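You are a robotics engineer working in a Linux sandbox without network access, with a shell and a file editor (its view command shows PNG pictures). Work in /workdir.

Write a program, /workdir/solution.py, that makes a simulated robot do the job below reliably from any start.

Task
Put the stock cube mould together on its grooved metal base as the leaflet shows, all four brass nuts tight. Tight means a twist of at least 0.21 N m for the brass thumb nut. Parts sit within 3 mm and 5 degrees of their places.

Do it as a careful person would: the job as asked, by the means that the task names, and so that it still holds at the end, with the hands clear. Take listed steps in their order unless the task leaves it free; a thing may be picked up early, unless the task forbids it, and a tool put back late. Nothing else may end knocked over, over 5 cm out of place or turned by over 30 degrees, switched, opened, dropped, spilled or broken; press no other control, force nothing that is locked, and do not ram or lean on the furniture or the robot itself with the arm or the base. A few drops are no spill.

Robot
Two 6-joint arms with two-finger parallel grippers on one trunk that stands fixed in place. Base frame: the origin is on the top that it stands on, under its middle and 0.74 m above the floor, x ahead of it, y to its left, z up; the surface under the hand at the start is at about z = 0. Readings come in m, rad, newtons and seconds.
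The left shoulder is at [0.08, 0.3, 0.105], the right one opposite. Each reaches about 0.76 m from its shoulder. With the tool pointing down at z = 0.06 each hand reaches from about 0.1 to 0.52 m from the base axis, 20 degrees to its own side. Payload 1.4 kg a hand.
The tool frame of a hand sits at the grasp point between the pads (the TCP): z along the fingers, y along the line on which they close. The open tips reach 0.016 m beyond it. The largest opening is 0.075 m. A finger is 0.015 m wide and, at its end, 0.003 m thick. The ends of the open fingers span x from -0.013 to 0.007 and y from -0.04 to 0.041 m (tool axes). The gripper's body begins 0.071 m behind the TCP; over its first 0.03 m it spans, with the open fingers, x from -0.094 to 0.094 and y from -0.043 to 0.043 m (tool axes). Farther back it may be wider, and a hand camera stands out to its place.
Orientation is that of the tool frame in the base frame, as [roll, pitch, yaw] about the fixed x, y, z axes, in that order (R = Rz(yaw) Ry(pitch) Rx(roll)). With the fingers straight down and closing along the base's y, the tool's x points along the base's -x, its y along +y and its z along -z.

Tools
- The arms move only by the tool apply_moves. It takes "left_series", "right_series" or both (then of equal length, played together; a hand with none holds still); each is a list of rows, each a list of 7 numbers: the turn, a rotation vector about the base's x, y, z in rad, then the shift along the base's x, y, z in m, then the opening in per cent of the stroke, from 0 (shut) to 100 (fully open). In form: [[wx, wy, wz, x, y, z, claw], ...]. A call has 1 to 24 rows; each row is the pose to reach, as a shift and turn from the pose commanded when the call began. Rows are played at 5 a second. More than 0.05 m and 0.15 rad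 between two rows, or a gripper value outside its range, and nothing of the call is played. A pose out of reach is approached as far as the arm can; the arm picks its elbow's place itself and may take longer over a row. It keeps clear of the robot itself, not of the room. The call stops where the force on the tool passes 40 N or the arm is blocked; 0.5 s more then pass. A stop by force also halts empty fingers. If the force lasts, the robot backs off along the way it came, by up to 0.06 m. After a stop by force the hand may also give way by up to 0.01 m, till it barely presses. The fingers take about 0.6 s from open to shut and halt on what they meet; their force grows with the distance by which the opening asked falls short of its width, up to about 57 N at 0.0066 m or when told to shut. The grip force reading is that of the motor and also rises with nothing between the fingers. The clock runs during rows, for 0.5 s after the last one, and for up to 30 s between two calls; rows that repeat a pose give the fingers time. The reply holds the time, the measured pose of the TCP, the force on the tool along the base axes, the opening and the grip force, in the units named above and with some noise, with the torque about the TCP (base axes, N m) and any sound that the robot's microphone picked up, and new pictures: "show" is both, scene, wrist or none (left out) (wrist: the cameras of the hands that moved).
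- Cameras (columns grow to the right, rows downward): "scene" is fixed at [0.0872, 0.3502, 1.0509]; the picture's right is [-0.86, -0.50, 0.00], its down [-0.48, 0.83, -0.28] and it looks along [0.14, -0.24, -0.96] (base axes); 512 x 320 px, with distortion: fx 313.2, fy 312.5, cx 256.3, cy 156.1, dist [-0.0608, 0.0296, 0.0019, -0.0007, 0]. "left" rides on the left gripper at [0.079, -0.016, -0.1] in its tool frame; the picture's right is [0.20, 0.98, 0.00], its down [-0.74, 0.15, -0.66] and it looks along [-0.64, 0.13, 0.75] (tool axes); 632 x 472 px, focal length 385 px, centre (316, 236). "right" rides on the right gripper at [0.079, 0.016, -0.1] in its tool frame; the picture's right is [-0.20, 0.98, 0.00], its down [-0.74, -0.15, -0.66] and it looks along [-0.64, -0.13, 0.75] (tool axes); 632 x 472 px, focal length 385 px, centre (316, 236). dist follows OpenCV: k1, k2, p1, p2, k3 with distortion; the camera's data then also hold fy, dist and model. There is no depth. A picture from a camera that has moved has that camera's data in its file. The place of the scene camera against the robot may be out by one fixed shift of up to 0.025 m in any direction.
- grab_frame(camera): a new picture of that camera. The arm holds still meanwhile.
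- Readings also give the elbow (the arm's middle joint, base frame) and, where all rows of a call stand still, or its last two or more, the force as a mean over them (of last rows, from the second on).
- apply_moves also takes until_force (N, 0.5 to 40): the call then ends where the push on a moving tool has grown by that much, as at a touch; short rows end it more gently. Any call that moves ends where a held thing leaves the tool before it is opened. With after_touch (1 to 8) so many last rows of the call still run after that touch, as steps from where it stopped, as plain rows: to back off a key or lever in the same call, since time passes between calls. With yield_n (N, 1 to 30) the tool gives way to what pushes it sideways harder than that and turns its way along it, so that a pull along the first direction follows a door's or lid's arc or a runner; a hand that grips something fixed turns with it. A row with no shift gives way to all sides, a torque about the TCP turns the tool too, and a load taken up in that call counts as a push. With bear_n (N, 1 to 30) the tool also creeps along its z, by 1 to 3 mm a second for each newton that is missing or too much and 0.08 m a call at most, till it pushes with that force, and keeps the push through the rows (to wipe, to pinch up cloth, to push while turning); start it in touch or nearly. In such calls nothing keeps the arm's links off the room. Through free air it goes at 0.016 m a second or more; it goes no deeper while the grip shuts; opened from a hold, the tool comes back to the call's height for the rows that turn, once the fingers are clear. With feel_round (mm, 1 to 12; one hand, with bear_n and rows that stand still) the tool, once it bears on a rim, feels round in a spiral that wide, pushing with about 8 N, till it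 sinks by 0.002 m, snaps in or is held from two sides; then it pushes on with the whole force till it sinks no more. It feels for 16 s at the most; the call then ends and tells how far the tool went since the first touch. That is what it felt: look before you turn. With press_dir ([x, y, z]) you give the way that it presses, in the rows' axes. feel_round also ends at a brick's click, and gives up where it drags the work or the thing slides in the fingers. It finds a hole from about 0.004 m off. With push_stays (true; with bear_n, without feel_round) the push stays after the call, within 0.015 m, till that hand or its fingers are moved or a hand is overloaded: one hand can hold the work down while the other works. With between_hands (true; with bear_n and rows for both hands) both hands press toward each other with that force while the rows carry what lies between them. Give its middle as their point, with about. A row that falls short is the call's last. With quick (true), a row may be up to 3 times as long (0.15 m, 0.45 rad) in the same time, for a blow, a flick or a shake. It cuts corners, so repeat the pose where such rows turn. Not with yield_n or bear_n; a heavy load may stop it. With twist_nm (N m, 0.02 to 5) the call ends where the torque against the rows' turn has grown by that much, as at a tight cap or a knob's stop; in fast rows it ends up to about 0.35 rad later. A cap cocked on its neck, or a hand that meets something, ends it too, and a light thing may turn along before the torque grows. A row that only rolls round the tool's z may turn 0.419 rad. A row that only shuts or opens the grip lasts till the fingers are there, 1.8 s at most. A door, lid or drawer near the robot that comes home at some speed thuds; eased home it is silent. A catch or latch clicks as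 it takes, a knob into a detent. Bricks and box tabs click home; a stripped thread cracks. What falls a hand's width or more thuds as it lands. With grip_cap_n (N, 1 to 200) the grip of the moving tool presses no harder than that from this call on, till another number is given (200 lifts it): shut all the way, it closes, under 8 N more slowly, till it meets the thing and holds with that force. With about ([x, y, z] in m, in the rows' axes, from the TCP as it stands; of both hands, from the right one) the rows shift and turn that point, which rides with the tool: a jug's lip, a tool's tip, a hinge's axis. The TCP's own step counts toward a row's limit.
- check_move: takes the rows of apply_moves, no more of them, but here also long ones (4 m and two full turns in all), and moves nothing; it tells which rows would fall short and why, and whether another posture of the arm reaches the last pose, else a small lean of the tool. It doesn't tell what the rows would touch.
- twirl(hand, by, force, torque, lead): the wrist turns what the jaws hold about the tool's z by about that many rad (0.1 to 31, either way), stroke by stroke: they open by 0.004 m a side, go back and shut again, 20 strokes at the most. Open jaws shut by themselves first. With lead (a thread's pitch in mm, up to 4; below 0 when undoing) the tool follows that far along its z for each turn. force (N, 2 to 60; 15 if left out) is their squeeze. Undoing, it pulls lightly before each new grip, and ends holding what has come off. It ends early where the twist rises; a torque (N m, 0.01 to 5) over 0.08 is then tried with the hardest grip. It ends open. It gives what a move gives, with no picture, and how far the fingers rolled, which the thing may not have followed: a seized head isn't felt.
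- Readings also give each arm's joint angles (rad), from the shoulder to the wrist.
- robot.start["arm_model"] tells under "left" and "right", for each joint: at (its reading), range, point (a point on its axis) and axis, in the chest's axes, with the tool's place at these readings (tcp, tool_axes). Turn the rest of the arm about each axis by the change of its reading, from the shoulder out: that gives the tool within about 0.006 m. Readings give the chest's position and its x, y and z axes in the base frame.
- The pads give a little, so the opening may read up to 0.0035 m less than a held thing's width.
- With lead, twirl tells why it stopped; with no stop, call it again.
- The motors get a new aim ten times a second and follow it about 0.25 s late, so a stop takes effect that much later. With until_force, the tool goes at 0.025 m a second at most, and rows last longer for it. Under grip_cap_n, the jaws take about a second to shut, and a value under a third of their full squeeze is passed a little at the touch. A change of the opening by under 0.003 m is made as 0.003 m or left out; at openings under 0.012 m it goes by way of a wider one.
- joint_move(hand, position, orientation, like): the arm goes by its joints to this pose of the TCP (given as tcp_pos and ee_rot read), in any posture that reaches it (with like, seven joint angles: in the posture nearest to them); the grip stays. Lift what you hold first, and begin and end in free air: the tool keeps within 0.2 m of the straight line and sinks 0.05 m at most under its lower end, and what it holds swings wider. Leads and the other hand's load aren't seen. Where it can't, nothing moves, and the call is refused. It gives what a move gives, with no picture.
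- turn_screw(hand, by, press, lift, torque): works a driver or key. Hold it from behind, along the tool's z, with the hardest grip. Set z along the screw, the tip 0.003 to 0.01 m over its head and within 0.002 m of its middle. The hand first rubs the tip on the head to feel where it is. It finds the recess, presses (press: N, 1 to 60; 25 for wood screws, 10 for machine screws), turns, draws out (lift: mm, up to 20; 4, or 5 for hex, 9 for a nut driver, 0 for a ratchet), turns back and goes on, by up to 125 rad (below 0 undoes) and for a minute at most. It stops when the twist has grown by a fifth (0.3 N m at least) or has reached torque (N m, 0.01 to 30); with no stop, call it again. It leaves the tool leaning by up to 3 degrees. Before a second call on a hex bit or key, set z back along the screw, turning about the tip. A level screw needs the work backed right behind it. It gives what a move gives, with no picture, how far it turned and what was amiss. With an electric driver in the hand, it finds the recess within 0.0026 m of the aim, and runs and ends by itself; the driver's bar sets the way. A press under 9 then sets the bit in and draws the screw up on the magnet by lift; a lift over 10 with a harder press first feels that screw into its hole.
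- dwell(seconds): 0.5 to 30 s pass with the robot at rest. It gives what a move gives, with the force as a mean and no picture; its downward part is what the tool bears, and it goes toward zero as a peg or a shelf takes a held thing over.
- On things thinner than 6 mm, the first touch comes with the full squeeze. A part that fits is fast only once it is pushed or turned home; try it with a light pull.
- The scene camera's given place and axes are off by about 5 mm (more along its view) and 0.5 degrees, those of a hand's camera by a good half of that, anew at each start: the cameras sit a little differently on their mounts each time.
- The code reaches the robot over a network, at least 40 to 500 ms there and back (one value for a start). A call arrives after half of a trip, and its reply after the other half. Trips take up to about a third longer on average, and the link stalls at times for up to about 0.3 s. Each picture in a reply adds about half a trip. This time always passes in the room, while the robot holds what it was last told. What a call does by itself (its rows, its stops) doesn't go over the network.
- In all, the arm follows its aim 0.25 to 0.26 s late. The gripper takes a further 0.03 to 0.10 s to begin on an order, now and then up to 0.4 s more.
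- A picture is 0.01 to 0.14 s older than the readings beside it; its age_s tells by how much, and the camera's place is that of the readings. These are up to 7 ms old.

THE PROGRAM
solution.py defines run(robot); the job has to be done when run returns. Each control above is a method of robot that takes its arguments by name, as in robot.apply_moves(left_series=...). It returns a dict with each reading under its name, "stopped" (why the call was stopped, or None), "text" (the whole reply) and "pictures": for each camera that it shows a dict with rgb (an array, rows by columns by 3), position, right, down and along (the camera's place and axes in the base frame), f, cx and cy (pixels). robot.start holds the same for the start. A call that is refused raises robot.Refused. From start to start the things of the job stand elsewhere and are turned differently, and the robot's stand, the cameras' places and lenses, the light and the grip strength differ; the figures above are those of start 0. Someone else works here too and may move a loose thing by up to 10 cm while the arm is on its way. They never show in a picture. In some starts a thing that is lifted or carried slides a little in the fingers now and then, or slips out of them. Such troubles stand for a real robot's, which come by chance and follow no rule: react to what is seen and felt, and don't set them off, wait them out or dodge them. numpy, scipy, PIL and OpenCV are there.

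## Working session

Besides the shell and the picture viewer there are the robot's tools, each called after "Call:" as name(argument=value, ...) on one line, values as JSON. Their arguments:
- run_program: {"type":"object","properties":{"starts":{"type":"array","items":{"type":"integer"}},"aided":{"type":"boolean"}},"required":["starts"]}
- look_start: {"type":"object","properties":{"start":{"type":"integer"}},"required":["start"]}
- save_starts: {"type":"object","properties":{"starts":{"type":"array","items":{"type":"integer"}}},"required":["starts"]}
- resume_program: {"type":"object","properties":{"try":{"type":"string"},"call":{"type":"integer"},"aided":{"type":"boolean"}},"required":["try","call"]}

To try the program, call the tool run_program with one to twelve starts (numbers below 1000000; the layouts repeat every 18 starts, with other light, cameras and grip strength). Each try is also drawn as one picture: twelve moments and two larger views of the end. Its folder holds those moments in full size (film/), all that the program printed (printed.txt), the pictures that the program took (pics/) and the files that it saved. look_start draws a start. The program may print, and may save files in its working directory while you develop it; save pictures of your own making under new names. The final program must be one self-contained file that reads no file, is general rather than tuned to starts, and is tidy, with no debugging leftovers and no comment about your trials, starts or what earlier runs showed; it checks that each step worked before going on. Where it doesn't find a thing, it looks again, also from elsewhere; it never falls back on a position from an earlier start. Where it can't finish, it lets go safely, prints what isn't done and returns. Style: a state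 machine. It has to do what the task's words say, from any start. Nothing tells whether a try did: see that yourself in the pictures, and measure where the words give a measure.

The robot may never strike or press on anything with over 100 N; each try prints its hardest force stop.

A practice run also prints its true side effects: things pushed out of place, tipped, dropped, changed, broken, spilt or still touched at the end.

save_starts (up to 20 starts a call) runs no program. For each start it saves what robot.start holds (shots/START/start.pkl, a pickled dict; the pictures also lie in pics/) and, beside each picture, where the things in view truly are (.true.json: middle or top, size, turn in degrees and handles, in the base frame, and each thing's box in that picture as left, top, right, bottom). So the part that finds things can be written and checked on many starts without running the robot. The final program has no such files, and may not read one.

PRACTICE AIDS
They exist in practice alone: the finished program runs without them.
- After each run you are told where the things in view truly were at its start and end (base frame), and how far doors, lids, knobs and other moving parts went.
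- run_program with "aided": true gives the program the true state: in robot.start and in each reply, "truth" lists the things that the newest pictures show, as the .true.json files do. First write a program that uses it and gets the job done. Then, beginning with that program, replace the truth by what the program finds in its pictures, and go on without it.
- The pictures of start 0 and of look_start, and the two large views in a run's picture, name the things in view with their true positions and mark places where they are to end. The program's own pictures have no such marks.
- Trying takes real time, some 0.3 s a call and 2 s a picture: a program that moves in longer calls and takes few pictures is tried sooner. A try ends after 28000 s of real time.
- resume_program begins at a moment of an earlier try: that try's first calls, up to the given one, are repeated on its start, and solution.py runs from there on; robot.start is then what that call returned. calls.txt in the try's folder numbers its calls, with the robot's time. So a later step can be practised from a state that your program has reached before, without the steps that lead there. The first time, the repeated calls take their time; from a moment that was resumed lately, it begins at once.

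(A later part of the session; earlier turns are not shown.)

```bash
cd /workdir; cat src/30_belief.py src/40_arm.py
```

```text
# ----------------------------------------------------------------------------------------------
# What the robot believes: a tree of frames whose errors share one Kalman filter
# ----------------------------------------------------------------------------------------------

STATES = 256


def spread(shift, angle):
    """Standard deviations of a pose, from those of its shifts (m) and turns (rad)."""
    return np.r_[np.broadcast_to(shift, 3), np.broadcast_to(angle, 3)]


def lying(shift, yaw):
    return spread((shift, shift, 0.0001), (0.0005, 0.0005, yaw))


class Frame:
    """A camera or a part, placed relative to its parent (None is the base frame)."""

    def __init__(self, belief, kind=None):
        self.belief, self.kind, self.shape = belief, kind, SHAPES.get(kind)
        self.states = belief.enrol(self, 6)
        self.parent, self.local, self.seat = None, None, None

    def put(self, parent, local, deviation):
        self.parent, self.local = parent, local
        self.belief.reset(self.states, deviation)

    def loosen(self, deviation):
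        self.belief.covariance[self.states, self.states] += np.diag(deviation ** 2)

    def nudge(self, change):
        if self.local is not None:
            self.local = self.local @ step(change)

    def save(self):
        return self.local

    def restore(self, local):
        self.local = local

    def pose(self):
        return self.local if self.parent is None else self.parent.pose() @ self.local

    def sensitivity(self):
        """The twist (base frame) that each of the filter's states gives this frame."""
        twists = np.zeros((6, STATES)) if self.parent is None else self.parent.sensitivity()
        twists[:, self.states] = adjoint(self.pose())
        return twists

    def root(self):
        """The rack or base that a part is in, or else the part itself."""
        return self.parent if isinstance(self.parent, Frame) else self


class Match:
    """How well a part's model agreed with a picture."""

    def __init__(self, points=0.0, edges=0.0):
        self.points, self.edges = points, edges

    @staticmethod
    def of(matches):
        points = sum(match.points for match in matches)
        return Match(points, sum(match.points * match.edges for match in matches) / max(points, 1e-6))

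    def share(self):
        return self.edges * self.points / (self.points + 8)

    def good(self, share=0.5, points=12):
        return self.points >= points and self.edges >= share


class Belief:
    def __init__(self):
        self.covariance = np.zeros((STATES, STATES))
        self.members, self.used = [], 0
        self.parts = []
        self.random = np.random.default_rng(0)

    def enrol(self, member, count):
        self.used += count
        states = slice(self.used - count, self.used)
        self.members.append((member, states))
        return states

    def part(self, kind):
        self.parts.append(Frame(self, kind))
        return self.parts[-1]

    def known(self, *kinds):
        return [part for part in self.parts if part.root().local is not None and (not kinds or part.kind in kinds)]

    def family(self, part):
        return [other for other in self.parts if other.root() is part.root()]

    def reset(self, states, deviation):
        self.covariance[states, :] = self.covariance[:, states] = 0
        self.covariance[states, states] = np.diag(np.asarray(deviation) ** 2)

    def nudge(self, change):
        for member, states in self.members:
            member.nudge(change[states])

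    def doubt(self, frame, other):
        """Standard deviations of a frame's pose (in its own axes) as seen from another frame."""
        twists = adjoint(inverse(frame.pose())) @ (frame.sensitivity() - other.sensitivity())
        return np.sqrt(np.maximum(np.diag(twists @ self.covariance @ twists.T), 0))

    def unhidden(self, points, eye):
        """Which points (base frame) no known part hides from the eye."""
        clear = np.ones(len(points), bool)
        for part in self.known():
            into = inverse(part.pose())
            local, origin = apply(into, points), apply(into, eye)
            ray = local - origin
            low, high = part.shape.solids[:, 0].min(0), part.shape.solids[:, 1].max(0)
            with np.errstate(divide="ignore", invalid="ignore"):
                one, two = (low - origin) / ray, (high - origin) / ray
            enter = np.minimum(one, two).max(1)
            near = np.flatnonzero(clear & (np.maximum(one, two).min(1) > enter) & (enter < 1))
            clear[near] = ~part.shape.hides(local[near], origin)
        return clear

    def save(self):
        return [member.save() for member, _ in self.members], self.covariance.copy()

    def restore(self, saved):
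        for (member, _), mean in zip(self.members, saved[0]):
            member.restore(mean)
        self.covariance = saved[1].copy()

    def learn(self, picture, camera, parts):
        """Fits the parts to a picture and updates the filter; gives their matches."""
        fit = Fit(self, picture, camera, parts, np.zeros(STATES))
        guess = fit.search() if fit.reach > 3 else fit.best_of([fit.origin, *fit.swarm(fit.origin)])
        change = fit.gain @ guess
        self.nudge(change)
        fit = Fit(self, picture, camera, parts, -change)
        guess, information, matches = fit.refine(fit.origin, (3, 2, 2, 2))
        self.nudge(fit.gain @ guess - change)
        self.covariance -= fit.gain @ (np.eye(len(guess)) - np.linalg.inv(information)) @ fit.gain.T
        self.covariance = (self.covariance + self.covariance.T) / 2
        return dict(zip(parts, matches))

    def observe(self, picture, camera, parts, need, doubts=()):
        """Learns from a picture if each group of parts in need agrees with it; gives their matches, or None.

        While they agree poorly, each of the doubts (frames with added deviations) is tried in turn.
        """
        before, best = self.save(), None
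        for count, doubt in enumerate(({}, *doubts)):
            self.restore(before)
            for frame, deviation in doubt.items():
                frame.loosen(deviation)
            matches = self.learn(picture, camera, parts)
            groups = [Match.of([matches[part] for part in group]) for group in need]
            merit = np.mean([match.share() for match in [Match.of(matches.values()), *groups]])
            if best is None or merit > best[0] + 0.025:
                best = merit, groups, self.save()
            if all(match.good(0.68 if count else 0.8, 0) or match.points < 8 for match in best[1]):
                break
        agreed = all(match.good() for match in best[1])
        self.restore(best[2] if agreed else before)
        return best[1] if agreed else None


class Fit:
    """The fit of some parts to one picture.

    Its unknowns are a vector with a standard normal prior, which basis turns into a twist of each
    part relative to the camera, and gain into a change of the filter's states.
    """

    def __init__(self, belief, picture, camera, parts, mean):
        self.belief, self.picture, self.parts = belief, picture, parts
        self.eye = camera.pose()
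        own = camera.sensitivity()
        self.world = [part.pose() for part in parts]
        self.seen = [inverse(self.eye) @ T for T in self.world]
        twists = np.vstack([adjoint(inverse(T)) @ (part.sensitivity() - own) for T, part in zip(self.world, parts)])
        values, vectors = np.linalg.eigh(twists @ belief.covariance @ twists.T)
        values, vectors = np.sqrt(values[values > 1e-11]), vectors[:, values > 1e-11]
        self.basis = (vectors * values).reshape(len(parts), 6, -1)
        self.gain = belief.covariance @ twists.T @ (vectors / values)
        self.offset = (twists @ mean).reshape(-1, 6)
        self.origin = -(vectors / values).T @ self.offset.ravel()
        rows = [part.shape.facing(inverse(M)[:3, 3]) for part, M in zip(parts, self.seen)]
        self.owner = np.concatenate([np.full(len(r), k) for k, r in enumerate(rows)])
        self.rows = np.vstack(rows)
        points, directions = self.placed(np.array(self.world))
        clear = belief.unhidden(points, self.eye[:3, 3])
        points, directions = self.placed(np.array(self.seen))
        pixels, self.normals, length = picture.project(points, directions)
        size = np.array([picture.width, picture.height])
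        keep = clear & (points[:, 2] > 0.03) & (length > 0.15) & (np.abs(pixels - size / 2) < size / 2 + 60).all(1)
        self.rows, self.owner, self.normals = self.rows[keep], self.owner[keep], self.normals[keep]
        self.reach, self.stride = 0.0, 1 + len(self.rows) // 350
        if keep.any():
            slopes = self.slopes(np.array(self.seen), points[keep], self.normals, slice(None))
            self.reach = np.percentile(np.linalg.norm(slopes, axis=1), 80)

    def poses(self, guess):
        return np.array([M @ step(twist) for M, twist in zip(self.seen, self.offset + self.basis @ guess)])

    def placed(self, poses, some=slice(None)):
        T, rows = poses[self.owner[some]], self.rows[some]
        return (np.einsum("nij,nj->ni", T[:, :3, :3], rows[:, :3]) + T[:, :3, 3],
                np.einsum("nij,nj->ni", T[:, :3, :3], rows[:, 3:6]))

    def slopes(self, poses, points, normals, some):
        """How far each unknown moves each edge point across its edge, in pixels."""
        pull = np.c_[normals, -(normals * points[:, :2]).sum(1) / points[:, 2]] * self.picture.focal[0] / points[:, 2:]
        pull = np.einsum("nij,ni->nj", poses[self.owner[some], :3, :3], pull)
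        twist = np.c_[pull, np.cross(self.rows[some, :3], pull)]
        return np.einsum("ni,nij->nj", twist, self.basis[self.owner[some]])

    def refine(self, guess, reaches, stride=1):
        """Pulls the model onto the nearest edges; gives the unknowns, their information and the matches."""
        information, matches = np.eye(len(guess)), [Match() for _ in self.parts]
        for reach in reaches:
            poses = self.poses(guess)
            some = np.arange(0, len(self.rows), stride)
            points, directions = self.placed(poses, some)
            pixels, normals, _ = self.picture.project(points, directions)
            free = self.picture.lookup(self.picture.free, pixels) > 0
            if free.sum() < 6:
                break
            some, points, pixels, normals = some[free], points[free], pixels[free], normals[free]
            offset, clarity = self.picture.snap(pixels, normals, reach)
            slopes = self.slopes(poses, points, normals, some)
            weight = self.rows[some, 12] * clarity ** 2 / (1 + (offset / (0.35 * reach + 0.2)) ** 2) ** 2
            count = np.bincount(self.owner[some], self.rows[some, 12], len(self.parts))
            # The errors along one part's edges go together, so many points count for little more than some.
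            weight *= stride / (1.0 + 0.5 * reach) ** 2 / (1 + stride * count[self.owner[some]] / 150)
            information = np.eye(len(guess)) + slopes.T @ (slopes * weight[:, None])
            guess = guess + np.linalg.solve(information, slopes.T @ (weight * offset) - guess)
            hits = np.bincount(self.owner[some], self.rows[some, 12] * clarity * np.exp(-0.5 * offset ** 2), len(self.parts))
            matches = [Match(stride * n, h / max(n, 1e-6)) for n, h in zip(count, hits)]
        return guess, information, matches

    def swarm(self, centre, count=250):
        """Lets many guesses round one slide onto edges at once, in a linear model; gives the best different ends."""
        poses, some = self.poses(centre), np.arange(0, len(self.rows), self.stride)
        points, directions = self.placed(poses, some)
        pixels, normals, _ = self.picture.project(points, directions)
        free = self.picture.lookup(self.picture.free, pixels) > 0
        if free.sum() < 6:
            return []
        some, reach = some[free], int(np.clip(3.5 * self.reach, 8, 40))
        offsets, clarities = self.picture.nearest(pixels[free], normals[free], reach)
        slopes = self.slopes(poses, points[free], normals[free], some)
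        axes = np.linalg.svd(slopes, full_matrices=False)[2][:14]
        slopes, middle, size = slopes @ axes.T, axes @ centre, len(axes)
        products = (slopes[:, :, None] * slopes[:, None]).reshape(len(some), -1)
        scatter = self.belief.random.uniform(0.05, 0.6, (count, 1)) * reach / max(self.reach, 2.5)
        moves = scatter * self.belief.random.normal(size=(count, size))
        for width in np.geomspace(reach / 2.5, 1.5, 10):
            shifts = moves @ slopes.T
            at = np.arange(len(some)), np.clip(2 * (shifts + reach) + 0.5, 0, 4 * reach).astype(int)
            gaps, clarity = offsets[at] - shifts, clarities[at] * self.rows[some, 12]
            weight = clarity / (1 + (gaps / width) ** 2) ** 2 / width ** 2
            moves += np.linalg.solve(np.eye(size) + (weight @ products).reshape(-1, size, size),
                                     ((weight * gaps) @ slopes - middle - moves)[..., None])[..., 0]
        merit = (clarity * np.exp(-0.4 * gaps ** 2)).sum(1) / self.rows[some, 12].sum() - 0.001 * ((middle + moves) ** 2).sum(1)
        ends = []
        while len(ends) < 3 and merit.max() > 0:
            ends.append(centre + moves[merit.argmax()] @ axes)
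            merit[np.abs(shifts - shifts[merit.argmax()]).mean(1) < 0.7] = 0
        return ends

    def best_of(self, starts):
        """Refines each start; gives the end that lies best on the picture's edges."""
        ends = []
        for start in starts:
            guess, _, matches = self.refine(start, (5, 3, 2, 2), self.stride)
            ends.append((Match.of(matches).share() - 0.002 * guess @ guess, guess))
        return max(ends, key=lambda end: end[0])[1]

    def spots(self):
        """Points on and round the parts that lie on the table, with the colours they should show."""
        owners, points, colours = [], [], []
        for k, part in enumerate(self.parts):
            if part.parent is None and part.shape.size:
                length, width, height = part.shape.size
                angle = np.arange(24) * np.pi / 12
                ring = np.c_[np.cos(angle), np.sin(angle)]
                if part.kind != "nut":
                    ring /= np.abs(ring).max(1, keepdims=True)
                half = np.array([length, width]) / 2
                spots = np.r_[np.c_[ring * (half - min(0.005, width / 3)), np.full(24, height)], np.c_[ring * (half + 0.008), np.zeros(24)]]
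                clear = self.belief.unhidden(apply(self.world[k], spots), self.eye[:3, 3])
                owners += [k] * clear.sum()
                points += list(spots[clear])
                colours += list(np.repeat([part.shape.colour, TABLE], 24)[clear])
        return np.array(owners, int), np.reshape(points, (-1, 3)), np.array(colours, int)

    def pixels_of(self, guesses, owners, points):
        """The pixels of some points of the parts, for each of many guesses."""
< truncated lines 302-399 >
...)
        last = pitch + np.pi + self.bends[2]
        span = np.array([np.hypot(wrist[0], wrist[1]), wrist[2]]) - self.shoulder - self.lengths[2] * np.array([np.sin(last), np.cos(last)])
        upper, lower = self.lengths[:2]
        cosine = (span @ span - upper ** 2 - lower ** 2) / (2 * upper * lower)
        elbow = np.arccos(np.clip(cosine, -1, 1))
        first = np.arctan2(span[0], span[1]) - np.arctan2(lower * np.sin(elbow), upper + lower * np.cos(elbow))
        q1 = first - self.bends[0]
        q2 = first + elbow - self.bends[1] - q1
        return np.array([self.sign * heading, q1, q2, pitch + np.pi - q1 - q2, np.pi / 2 - self.sign * lean, -self.sign * roll])

    def room(self, q):
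        """The least angle that any joint has left, with a straight elbow counted as a limit."""
        return min((q - self.range[:, 0]).min(), (self.range[:, 1] - q).min(), (q[2] + self.bends[1] - self.bends[0] - 0.3) / 2)


class Hand:
    """One arm: where its tool truly is, as far as the filter knows, and how to send it somewhere."""

    def __init__(self, robot, belief, side):
        self.robot, self.belief, self.side = robot, belief, side
        self.chain = Chain(robot.start, side)
        self.outward = 1 if side == "left" else -1
        # Joint offsets (6), the stand's pose (6), sag of four joints (4), passing play at the tool (6).
        self.errors = np.zeros(22)
        self.states = belief.enrol(self, 22)
        self.play_states = slice(self.states.stop - 6, self.states.stop)
        belief.reset(self.states, np.r_[0.012, 0.015, 0.025, 0.04, 0.04, 0.045, spread(0.004, 0.015), 0.028, 0.03, 0.04, 0.03, PLAY])
        self.q, self.slack, self.friction = None, np.zeros(6), np.ones(6)
        self.held = None
        self.read(robot.start)
        self.claw = 100.0
        self.camera = Frame(belief)
        self.camera.put(self, inverse(self.reading) @ Picture(robot.start["pictures"][side]).place, spread(0.0025, 0.004))
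        self.fingers = Frame(belief)
        self.fingers.put(self, np.eye(4), spread(0.0001, 0.001))

    def nudge(self, change):
        self.errors = self.errors + change

    def save(self):
        return self.errors.copy()

    def restore(self, errors):
        self.errors = errors.copy()

    def loosen(self, deviation):
        self.belief.covariance[self.play_states, self.play_states] += np.diag(deviation ** 2)

    def levers(self, q):
        """For joints 1 to 4, about how hard the arm's weight turns them."""
        T, points, axes = self.chain.forward(q)
        weight = (points[4] + T[:3, 3]) / 2
        return np.cross(weight - points[1:5], axes[1:5])[:, 2] - (0.3, 0.2, 0, 0)

    def bent(self, q):
        return q + self.errors[:6] + np.r_[0, self.errors[12:16] * self.levers(q), 0]

    def stand(self):
        foot = pose(np.eye(3), self.chain.foot)
        return foot @ step(self.errors[6:12]) @ inverse(foot)

    def pose_at(self, q):
        return self.stand() @ self.chain.tool(self.bent(q)) @ step(self.errors[16:])

    def pose(self):
        return self.pose_at(self.q)

    def sensitivity(self):
        _, points, axes = self.chain.forward(self.bent(self.q))
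        joints = adjoint(self.stand()) @ np.c_[np.cross(points, axes), axes].T
        twists = np.zeros((6, STATES))
        twists[:, self.states] = np.c_[joints, adjoint(pose(np.eye(3), self.chain.foot)),
                                       joints[:, 1:5] * self.levers(self.q), adjoint(self.pose())]
        return twists

    def solve(self, T):
        """The joint readings at which the tool truly is at T, and the room that the joints have there."""
        bent = self.chain.solve(inverse(self.stand()) @ T @ inverse(step(self.errors[16:])))
        q = 2 * bent - self.bent(bent - self.errors[:6]) - self.errors[:6]
        return q, self.chain.room(q)

    def fade(self, kept):
        """Keeps only a share of what is known about the play at the tool."""
        play, covariance = self.play_states, self.belief.covariance
        self.errors[16:] *= kept
        covariance[play, :] *= kept
        covariance[:, play] *= kept
        covariance[play, play] += np.diag((1 - kept ** 2) * PLAY ** 2)

    def recall(self, q):
        """Thinks of the arm as standing at other readings, to study a picture that was taken there."""
        if q is not self.q:
            self.q = q
            self.fade(0.0)

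    def read(self, reply):
        """Takes in the readings of a reply. The play at the tool changes as the arm moves."""
        side = self.side
        reading = pose(Rotation.from_euler("xyz", reply[side + "_ee_rot"]).as_matrix(), reply[side + "_tcp_pos"])
        self.motors = (self.chain.solve(reading) + np.array(reply[side + "_joint angles"])[JOINTS]) / 2
        if self.q is None:
            self.q = self.motors
        else:
            self.q = np.clip(self.q, self.motors - BACKLASH, self.motors + BACKLASH)
            moved = twist_of(inverse(self.reading) @ reading)
            self.fade(np.exp(-np.linalg.norm(moved[:3]) / 0.04 - np.linalg.norm(moved[3:]) / 0.3 - 0.15))
        self.reading = reading
        self.opening, self.grip_force = reply[side + "_opening"], reply[side + "_grasp_force"]
        self.force, self.torque = np.array(reply[side + "_force"]), np.array(reply[side + "_ft_torque"])
        self.reply = reply

    def play(self, changes, claws=None, touch=False, speed=1.0, **options):
        """Plays changes of the joint commands, in as many rows as they need. Gives why it was stopped, or None."""
        start, command = self.q, self.q + self.slack
        limits = self.chain.range + (0.012, -0.012)
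        changes = [np.clip(command + change, *limits.T) - command for change in changes]
        rows = [(command, self.chain.tool(command), self.claw)]
        for change, claw in zip(changes, claws or [self.claw] * len(changes)):
            before = rows[-1]
            for count in itertools.count(1):
                postures = np.linspace(before[0], command + change, count + 1)[1:]
                poses = [before[1], *map(self.chain.tool, postures)]
                gaps = np.array([twist_of(inverse(A) @ B) for A, B in zip(poses, poses[1:])])
                if max(np.linalg.norm(gaps[:, :3], axis=1).max() / 0.047, np.linalg.norm(gaps[:, 3:], axis=1).max() / 0.14,
                       np.abs(postures[0] - before[0]).max() / 0.2) < speed:
                    break
            rows += [(q, T, claw) for q, T in zip(postures, poses[1:])]
        if np.abs(rows[-1][0] - rows[-2][0]).max() > 0.06:
            rows.append(rows[-1])
        if speed > 1:
            options["quick"] = True
        stopped = None
        while len(rows) > 1 and not stopped:
            series = [row_between(rows[0][1], T, claw) for _, T, claw in rows[1:25]]
            self.read(self.robot.apply_moves(**{self.side + "_series": series}, **options))
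            rows, stopped = rows[len(series):], self.reply["stopped"]
            stopped = stopped or next((why for what, why in self.reply.items() if "out of reach" in what), None)
            self.claw = rows[0][2]
        if stopped:
            self.slack = np.zeros(6)
            if "torque grew" not in stopped:
                raise Setback(f"the {self.side} arm was stopped: {stopped}")
        else:
            self.note_slack(start, changes, touch)
        return stopped

    def note_slack(self, start, changes, touch):
        """Keeps track of how far each command now leads its joint, and learns the dead bands."""
        steps = np.diff([np.zeros(6), *changes], axis=0)
        last = np.zeros(6)
        for one in steps:
            last = np.where(one * last >= 0, last + one, np.where(np.abs(one) > 0.002, one, last))
        way, band, steady = np.sign(last), self.dead_band(self.q), np.abs(changes[-1] - last) < 0.002
        driven = ((np.abs(last) > 2.3 * band) | steady & ((self.q - start) * way > 0.003)) & (not touch)
        self.q = np.where(driven, self.motors - way * BACKLASH, self.q)
        grown = changes[-1] - (self.q - start)
        if np.abs(changes[-1]).max() < 0.4 and (np.abs(self.slack) < 1.5 * band).all():
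            turned = driven & steady & (self.slack * way < -0.85 * band)
            self.friction += 0.15 * turned * (np.clip(self.friction * np.abs(grown) / band / 2, 0.4, 2.2) - self.friction)
        self.slack = self.slack + grown
        if not touch:
            self.slack = np.where(driven, way * band, np.clip(self.slack, -1.4 * band, 1.4 * band))

    def dead_band(self, q):
        """How far each command has to lead before its joint moves; the shoulder sticks more at long reach."""
        return DEAD_BAND * self.friction * (1, 1 + 1.8 * self.levers(q)[0], 1, 1, 1, 1)

    def follow(self, path, claws=None, pushes=None, **options):
        """Goes through these joint readings; each command leads by what the joint's friction swallows.

        With pushes (a force at the tool for each row, base axes) it also leads by what the springs give.
        """
        changes, before, band = [], self.q, self.dead_band(path[-1])
        slack = np.clip(self.slack, -band, band)
        for k, q in enumerate(path):
            way = q - before
            slack = np.where(np.abs(way) > 0.0015, np.sign(way) * band, slack)
            spring = 0.0
            if pushes is not None:
                T, points, axes = self.chain.forward(q)
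                spring = np.cross(axes, T[:3, 3] - points) @ pushes[k] / STIFFNESS
            changes.append(q - self.q + slack + spring - self.slack)
            before = np.where(np.abs(way) > 0.0015, q, before)
        return self.play(changes, claws, **options)

    def trace(self, poses, **options):
        return self.follow([self.posture(T) for T in poses], **options)

    def posture(self, T):
        """The joint readings for a pose; the tool leans outward about its point if only that reaches it."""
        out = (T[:3, 3] - self.chain.foot) * (1, 1, 0)
        axis = np.cross(out, EZ) / np.linalg.norm(out)
        for lean in np.arange(0, 0.9, 0.02):
            q, _ = self.solve(pose(turn(axis * lean) @ T[:3, :3], T[:3, 3]))
            roll = np.clip(q[5], *(self.chain.range[5] + (0.035, -0.035)))
            if abs(roll - q[5]) < 0.15 and self.chain.room(np.r_[q[:5], roll]) > 0.03:
                return np.r_[q[:5], roll]
        raise Setback(f"the {self.side} arm can't reach {T[:3, 3].round(3)}")

    def barred(self, T):
        """Whether the robot would halt this arm for its own body's sake on the way down to a pose."""
        postures = [*np.linspace(self.q, self.solve(raised(T, 0.1))[0], 6)[1:], self.solve(T)[0]]
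        here = self.chain.tool(self.q + self.slack)
        series = [row_between(here, self.chain.tool(q), 60.0) for q in postures]
        return f"row {len(series)}: the arm would meet the robot's body" in self.robot.check_move(**{self.side + "_series": series})["text"]

    def line(self, goal, pace=0.03):
        """Poses along the straight way from here to a goal."""
        here = self.pose()
        shift, spin = goal[:3, 3] - here[:3, 3], turn_of(goal[:3, :3] @ here[:3, :3].T)
        count = int(max(np.linalg.norm(shift) / pace, np.linalg.norm(spin) / 0.13)) + 1
        return [pose(turn(spin * k / count) @ here[:3, :3], here[:3, 3] + shift * k / count) for k in range(1, count + 1)]

    def go(self, goal, pace=0.025, **options):
        return self.trace(self.line(goal, pace), **options)

    def points(self, opening=None):
        return gripper_points(self.claw * STROKE / 100 if opening is None else opening, self.camera.local[:3, 3])

    def loaded_points(self):
        if self.held is None:
            return self.points()
        return np.r_[self.points(self.opening), apply(self.held.local, self.held.shape.outline())]

    def miss(self, goal):
        """Shift and turn (base axes) that are still missing to a pose."""
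        here = self.pose()
        return np.r_[goal[:3, 3] - here[:3, 3], turn_of(goal[:3, :3] @ here[:3, :3].T)]

    def settle(self, goal, side=0.001, height=0.0015, lean=0.015, yaw=0.008, tries=3):
        """Corrects the pose until it is within these bounds of the goal; gives the number of moves made."""
        goal, bounds = self.pose_at(self.posture(goal)), np.array([side, side, height, lean, lean, yaw])
        for done in range(tries):
            miss = self.miss(goal)
            if (np.abs(miss) < bounds).all():
                return done
            T, points, axes = self.chain.forward(self.q)
            slopes = np.c_[np.cross(axes, T[:3, 3] - points), axes].T / bounds[:, None]
            options, leads = [], self.slack / self.dead_band(self.q)
            for moving in itertools.product((False, True), repeat=6):
                change = np.zeros(6)
                if any(moving):
                    change[list(moving)] = np.linalg.lstsq(slopes[:, list(moving)], miss / bounds, rcond=None)[0]
                reverses = np.abs(np.sign(change) - leads) * moving
                cost = np.sum((miss / bounds - slopes @ change) ** 2) + 0.15 * sum(moving) + 0.1 * reverses.sum()
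                options.append((cost, change))
            change = min(options, key=lambda option: option[0])[1]
            if not change.any():
                return done
            self.follow([np.clip(self.q + change, *self.chain.range.T)])
        return tries

    def stance(self, heading, radius=0.14, spin=0.0):
        """A pose high over the table, at a heading counted from straight ahead toward the arm's own side."""
        heading *= self.outward
        return tool_down(self.chain.foot + (radius * np.cos(heading), radius * np.sin(heading), 0.15), heading + spin)

    def parked(self):
        return raised(self.stance(PARKED, 0.22), 0.06)

    def heading_to(self, T):
        return np.arctan2(T[1, 3] - self.chain.foot[1], T[0, 3] - self.chain.foot[0])

    def open_to(self, width, rows=1, **options):
        claw = float(np.clip(100 * width / STROKE, 0, 100))
        return self.play([np.zeros(6)] * rows, [claw] * rows, touch=True, **options)

    def look(self):
        """A new picture of the hand's camera, with the gripper taken out of it."""
        reply = self.robot.apply_moves(**{self.side + "_series": [[0.0] * 6 + [self.claw]]}, show="wrist")
        before = self.q
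        self.read(reply)
        self.slack = self.slack - (self.q - before)
        picture = Picture(reply["pictures"][self.side])
        picture.free[int(0.82 * picture.height):] = 0
        for hull in finger_hulls(self.opening):
            picture.block(apply(inverse(self.camera.local), hull), 5)
        return picture

    def calibrate(self, data):
        """Finds the camera's place on the hand from the fingers in its picture."""
        picture = Picture(data)
        self.fingers.shape = fingers_shape(self.opening)
        self.belief.observe(picture, self.camera, [self.fingers], [[self.fingers]])
```

```bash
cd /workdir; cat src/50_table.py src/60_plan.py
```

```text
# ----------------------------------------------------------------------------------------------
# The table seen from above: where parts seem to lie, and where there is room
# ----------------------------------------------------------------------------------------------

CELL = 0.004
CORNER = np.array([-0.12, -0.76])
CELLS = np.stack(np.meshgrid(np.arange(205), np.arange(380), indexing="ij"), -1) * CELL + CORNER
# For each thing that lies on the table: how many there are, and how much of it each colour may cover.
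LOOKS = {"base": (1, {GREY: 1.0, DARK: 0.15}), "lid": (1, {GREEN: 1.0}),
         "cross rack": (1, {ORANGE: 0.8, WOOD: 0.55, BRASS: 0.3}), "long rack": (1, {WOOD: 0.7, GREY: 0.5, DARK: 0.25}),
         "bar": (2, {WOOD: 1.0, ORANGE: 0.5}), "nut": (4, {BRASS: 1.0, ORANGE: 0.3, WOOD: 0.3})}


def overhead(picture, eye, height):
    """The picture's colour shares on a level plane; zero where it doesn't see that plane well."""
    points = np.dstack([CELLS, np.full(CELLS.shape[:2], height)])
    local = apply(inverse(eye), points)
    steep = (local[..., 2] > 0.05) & (np.linalg.norm(CELLS - eye[:2, 3], axis=2) < 2.4 * eye[2, 3])
    return (picture.lookup(picture.colours(), picture.pixels(local)) * steep[..., None]).astype(np.float32)


def stencils(kind, yaw):
    """Weights for the cells that a part covers and for those round it."""
    length, width, height = SHAPES[kind].size
    count = int((np.hypot(length, width) / 2 + 0.025) / CELL)
    offsets = np.stack(np.meshgrid(*[np.arange(-count, count + 1) * CELL] * 2, indexing="ij"), -1) @ turn(EZ * yaw)[:2, :2]
    if kind == "nut":
        outside = np.linalg.norm(offsets, axis=2) - NUT_RADIUS
    else:
        outside = (np.abs(offsets) - (length / 2, width / 2)).max(2)
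    inner, outer = np.clip(-outside / CELL, 0, 1), np.clip(2 - np.abs(outside - 0.008 - height / 3) / CELL, 0, 1)
    return (inner / inner.sum()).astype(np.float32), (outer / outer.sum()).astype(np.float32)


def sightings(picture, eye, kind):
    """Where things of a kind seem to lie: their merits and poses, the best first."""
    caps = LOOKS[kind][1]
    shares = overhead(picture, eye, 0.7 * SHAPES[kind].size[2])
    own = shares[..., list(caps)]
    if own.sum() < 8:
        return []
    seen = shares.sum(2)
    rows, columns = (slice(max(0, k.min() - 12), k.max() + 12) for k in np.nonzero(seen))
    inside = np.dstack([seen, own])[rows, columns]
    outside = np.dstack([seen, seen - shares[..., TABLE] + 2 * own.sum(2)])[rows, columns]
    yaws = np.linspace(0, np.pi, {"nut": 1, "bar": 36}.get(kind, 24), endpoint=False)
    merits = []
    for yaw in yaws:
        inner, outer = (cv2.filter2D(layers, -1, stencil, borderType=cv2.BORDER_CONSTANT)
                        for layers, stencil in zip((inside, outside), stencils(kind, yaw)))
        cover = np.minimum(inner[..., 1:] / (0.85 * inner[..., :1] + 0.15), list(caps.values())).sum(2)
        merits.append(cover - (outer[..., 1] / 3 + 0.15 * (1 - outer[..., 0])) / (0.85 * outer[..., 0] + 0.15))
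    merit, best = np.max(merits, 0), np.argmax(merits, 0)
    cells, found = CELLS[rows, columns], []
    while merit.max() > 0.4 and len(found) < LOOKS[kind][0] + 2:
        at = np.unravel_index(merit.argmax(), merit.shape)
        place = flat(*cells[at], 0, yaws[best[at]])
        found.append((float(merit[at]), place))
        local = np.abs((cells - cells[at]) @ place[:2, :2])
        merit[(local < np.array(SHAPES[kind].size[:2]) / 2 + 0.012).all(2)] = 0
    return found


def cells_of(points):
    return tuple(np.clip(((points[:, :2] - CORNER) / CELL).round().astype(int), 0, np.array(CELLS.shape[:2]) - 1).T)


def disc(radius):
    return cv2.getStructuringElement(cv2.MORPH_ELLIPSE, (2 * int(radius / CELL) + 1,) * 2)


class Room:
    """What is in the way: the parts, the robot's own posts, and whatever didn't look like bare table."""

    def __init__(self, belief, hands):
        self.belief = belief
        self.feet = [hand.chain.foot[:2] for hand in hands]
        self.bare = np.zeros(CELLS.shape[:2], np.uint8)
        self.covered, self.heights = self.bare.copy(), np.zeros(CELLS.shape[:2])

    def chart(self, views):
        """Maps the table from pictures and their eyes. Unknown things, such as the leaflet, count as steep hills."""
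        for part in filter(lambda part: part.parent is None, self.belief.known()):
            local = np.abs((CELLS - part.pose()[:2, 3]) @ part.pose()[:2, :2])
            self.covered |= (local < np.array(part.shape.size[:2]) / 2).all(2)
        for picture, eye in views:
            self.bare |= cv2.morphologyEx(np.uint8(overhead(picture, eye, 0.0)[..., TABLE] > 0.5), cv2.MORPH_OPEN, disc(0.008))
        self.bare = cv2.morphologyEx(self.bare | self.covered, cv2.MORPH_CLOSE, disc(0.008))
        level = self.bare | cv2.dilate(self.covered, disc(0.02))
        for foot in self.feet:
            level |= np.linalg.norm(CELLS - foot, axis=2) < 0.2
        self.heights = np.minimum(2 * CELL * cv2.distanceTransform(1 - level, cv2.DIST_L2, 3), 0.3)

    def clearance(self, points, ignore=()):
        """The least distance from some points to anything but the table and the parts to ignore."""
        heights = self.heights[cells_of(points)]
        gaps = [0.05, np.where(heights > 0.015, (points[:, 2] - heights) / 2, 1).min(),
                np.linalg.norm(points[:, :2], axis=1).min() - 0.07]
        gaps += [np.linalg.norm(points[:, :2] - foot, axis=1).min() - 0.055 for foot in self.feet]
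        for part in self.belief.known():
            if part not in ignore:
                local = apply(inverse(part.pose()), points)
                solids = part.shape.solids
                near = ((local > solids[:, 0].min(0) - 0.025) & (local < solids[:, 1].max(0) + 0.025)).all(1)
                if near.any():
                    gaps.append(part.shape.gap(local[near]).min())
        return min(gaps)

    def leeway(self, T):
        """About how far a gripper at T is from where the robot would halt it for coming near an arm's foot."""
        body = apply(T, (-0.037, 0, -0.082))
        return min(np.linalg.norm(body - (foot[0] - 0.019, foot[1], 0.009)) for foot in self.feet) - 0.178

    def toward_foot(self, T, distance):
        way = min((np.r_[foot - T[:2, 3], -0.1] for foot in self.feet), key=np.linalg.norm)
        return shifted(T, distance * way / np.linalg.norm(way))

    def vacant(self, part, T):
        """Whether a part could lie at T with some room round it."""
        outline = apply(T, part.shape.outline())
        around = np.vstack([outline + shift for shift in 0.012 * np.array([EX, -EX, EY, -EY])])
        return self.bare[cells_of(around)].all() and self.clearance(outline, [part]) > 0.02


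# ----------------------------------------------------------------------------------------------
# Choosing the hand, the grip and the way
# ----------------------------------------------------------------------------------------------

# Height of the finger tips on the part, places along it, the grip's turn, the width there and the opening to come with.
Hold = collections.namedtuple("Hold", "height places spin width opening")
HOLDS = {"long slat": [Hold(0.020, (0, -0.03, 0.03), 0, 0.005, 0.018)],
         "cross slat": [Hold(0.019, (-0.002, -0.032, 0.028), 0, 0.005, 0.016)],
         "lid": [Hold(0.016, (0,), 0, 0.0155, 0.034), Hold(0.016, (0,), np.pi / 2, 0.047, 0.064)],
         "bar": [Hold(0.004, (0, -0.025, 0.025, -0.05), 0, 0.024, 0.040)],
         "nut": [Hold(0.005, (0,), 0, 0.027, 0.042)]}
# The heights over its seat at which each part is lined up.
GATES = {"long slat": (0.016,), "cross slat": (0.033, 0.018), "lid": (0.012,), "bar": (0.030,), "nut": (0.010,)}
# How high over its seat a part may seem to be and still be home: about half of what it stands out when caught.
HOME = {"long slat": 0.0035, "cross slat": 0.0035, "lid": 0.0035, "bar": 0.007, "nut": 0.003}
TILTS = np.r_[0:0.65:0.1, -0.2, -0.4]
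BEARABLE = 4.0

# The grip is the tool's pose on the part, once the part's frame is turned by spin.
Plan = collections.namedtuple("Plan", "cost hand part hold grip spin target")
# A pose on the base or in a rack, or on the table if the parent is None. Seats are the places of the leaflet.
Target = collections.namedtuple("Target", "parent local seat")


def where(target):
    return target.local if target.parent is None else target.parent.pose() @ target.local


def grip_at(hold, place, tilt):
    return flat(yaw=hold.spin) @ tool_down((place, 0, hold.height), 0, tilt) @ flat(z=-FINGER_TIP)


def upright(T):
    return flat(*T[:3, 3], yaw_of(T))


class Planner:
    def __init__(self, belief, hands, room):
        self.belief, self.hands, self.room = belief, hands, room

    def strain(self, hand, T, rise, opening, part):
        """The cost of working at a tool pose and a little above it: it grows near joint limits and obstacles."""
        if np.linalg.norm(T[:2, 3] - hand.chain.foot[:2]) > 0.66:
            return np.inf
        room = hand.solve(T)[1]
        if room > 0.04:
            room = min(room, hand.solve(raised(T, rise))[1])
        if room <= 0.04:
            return np.inf
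        gap = self.room.clearance(apply(T, hand.points(opening)), [part])
        return 0.03 / room + np.exp(-gap / 0.004) + 0.5 * np.exp(-self.room.leeway(T) / 0.02)

    def best_spin(self, hand, part, T, grip, rise, opening):
        """The cheapest of the turns that leave a part at T looking the same, with its cost."""
        spins = hand.heading_to(T) - yaw_of(T) + np.arange(-1.8, 1.9, 0.45) if part.kind == "nut" else (0.0, np.pi)
        for cost, spin in sorted((self.strain(hand, T @ flat(yaw=spin) @ grip, rise, opening, part), spin) for spin in spins):
            tool = T @ flat(yaw=spin) @ grip
            if cost > BEARABLE or self.room.leeway(tool) > 0.035 or not hand.barred(self.room.toward_foot(tool, 0.006)):
                return cost, spin
        return np.inf, 0.0

    def options(self, part, T, rise):
        """For each hand and grip that can serve a part at T, the cost and the spin."""
        options = {}
        for hand, hold, tilt in itertools.product(self.hands, HOLDS[part.kind], TILTS):
            for place in hold.places:
                cost, spin = self.best_spin(hand, part, T, grip_at(hold, place, tilt), rise, hold.opening)
                if cost < BEARABLE:
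                    options[hand, hold, place, tilt] = cost + max(0.25 * tilt, -tilt) + 6 * abs(place) + 0.3 * hold.spin, spin
        return options

    def picks(self, part):
        return self.options(part, upright(part.pose()), 0.02)

    def places(self, part, target):
        return self.options(part, where(target), GATES[part.kind][0] if target.seat else 0.015)

    @staticmethod
    def join(part, picks, places, target):
        """The cheapest plan with the same hand and grip at both ends, or None."""
        plans = [Plan(cost + places[key][0], key[0], part, key[1], grip_at(*key[1:]), spin, target)
                 for key, (cost, spin) in picks.items() if key in places]
        return min(plans, key=lambda plan: plan.cost, default=None)

    def stopovers(self, part):
        """Places where a part can be set down to be gripped anew: empty slots for slats, bare table for the rest."""
        if part.kind.endswith("slat"):
            for rack in self.belief.known("long rack", part.kind.replace("slat", "rack")):
                taken = [other.local[1, 3] for other in self.belief.family(rack) if other is not rack]
                for y in rack.shape.slots:
                    if all(abs(y - other) > 0.01 for other in taken):
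                        yield Target(rack, flat(0, y, RACK_FLOOR), False)
            return
        spots = sorted(itertools.product(np.arange(0.14, 0.45, 0.03), np.arange(-0.36, 0.37, 0.03)),
                       key=lambda spot: np.hypot(spot[0] - 0.24, spot[1]))
        for x, y in spots:
            for yaw in (0,) if part.kind == "nut" else np.arange(6) * np.pi / 6:
                if self.room.vacant(part, flat(x, y, 0, yaw)):
                    yield Target(None, flat(x, y, 0, yaw), False)

    def plan(self, parts, seats):
        """The cheapest way to bring one of the parts to one of the seats, or to a stopover on the way."""
        picks = {part: self.picks(part) for part in parts}
        places = [(seat, self.places(parts[0], seat)) for seat in seats]
        plans = [self.join(part, picks[part], options, seat) for part in parts for seat, options in places]
        best = min(filter(None, plans), key=lambda plan: plan.cost, default=None)
        if best is None or best.cost > BEARABLE:
            part = min(parts, key=lambda part: min((cost for cost, _ in picks[part].values()), default=np.inf))
            for count, stop in enumerate(itertools.islice(self.stopovers(part), 60)):
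                there = self.places(part, stop)
                first = self.join(part, picks[part], there, stop)
                for second in filter(None, [first and self.join(part, there, options, seat) for seat, options in places]):
                    if best is None or first.cost + second.cost + 1 < best.cost:
                        best = first._replace(cost=first.cost + second.cost + 1)
                if best and count >= 10:
                    break
        return best

    def strokes(self, nut):
        """The hand, its grip and the run of yaws (clockwise) that turn a nut on its stud farthest at a time."""
        hold, options = HOLDS["nut"][0], []
        for hand, tilt in itertools.product(self.hands, TILTS):
            grip, run = grip_at(hold, 0, tilt), []
            for yaw in hand.heading_to(nut.pose()) + np.arange(2.4, -2.41, -0.1):
                fine = self.strain(hand, flat(*nut.pose()[:3, 3], yaw) @ grip, 0.003, hold.opening, nut) < 0.9
                run = run + [yaw] if fine else []
                if len(run) > 6:
                    options.append((min(0.1 * len(run), 3.3) - 2.5 * abs(tilt) - 0.01 * abs(len(run) - 33), hand, grip, np.array(run)))
        if not options:
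            raise Setback("no hand can turn this nut")
        return max(options, key=lambda option: option[0])[1:]
```

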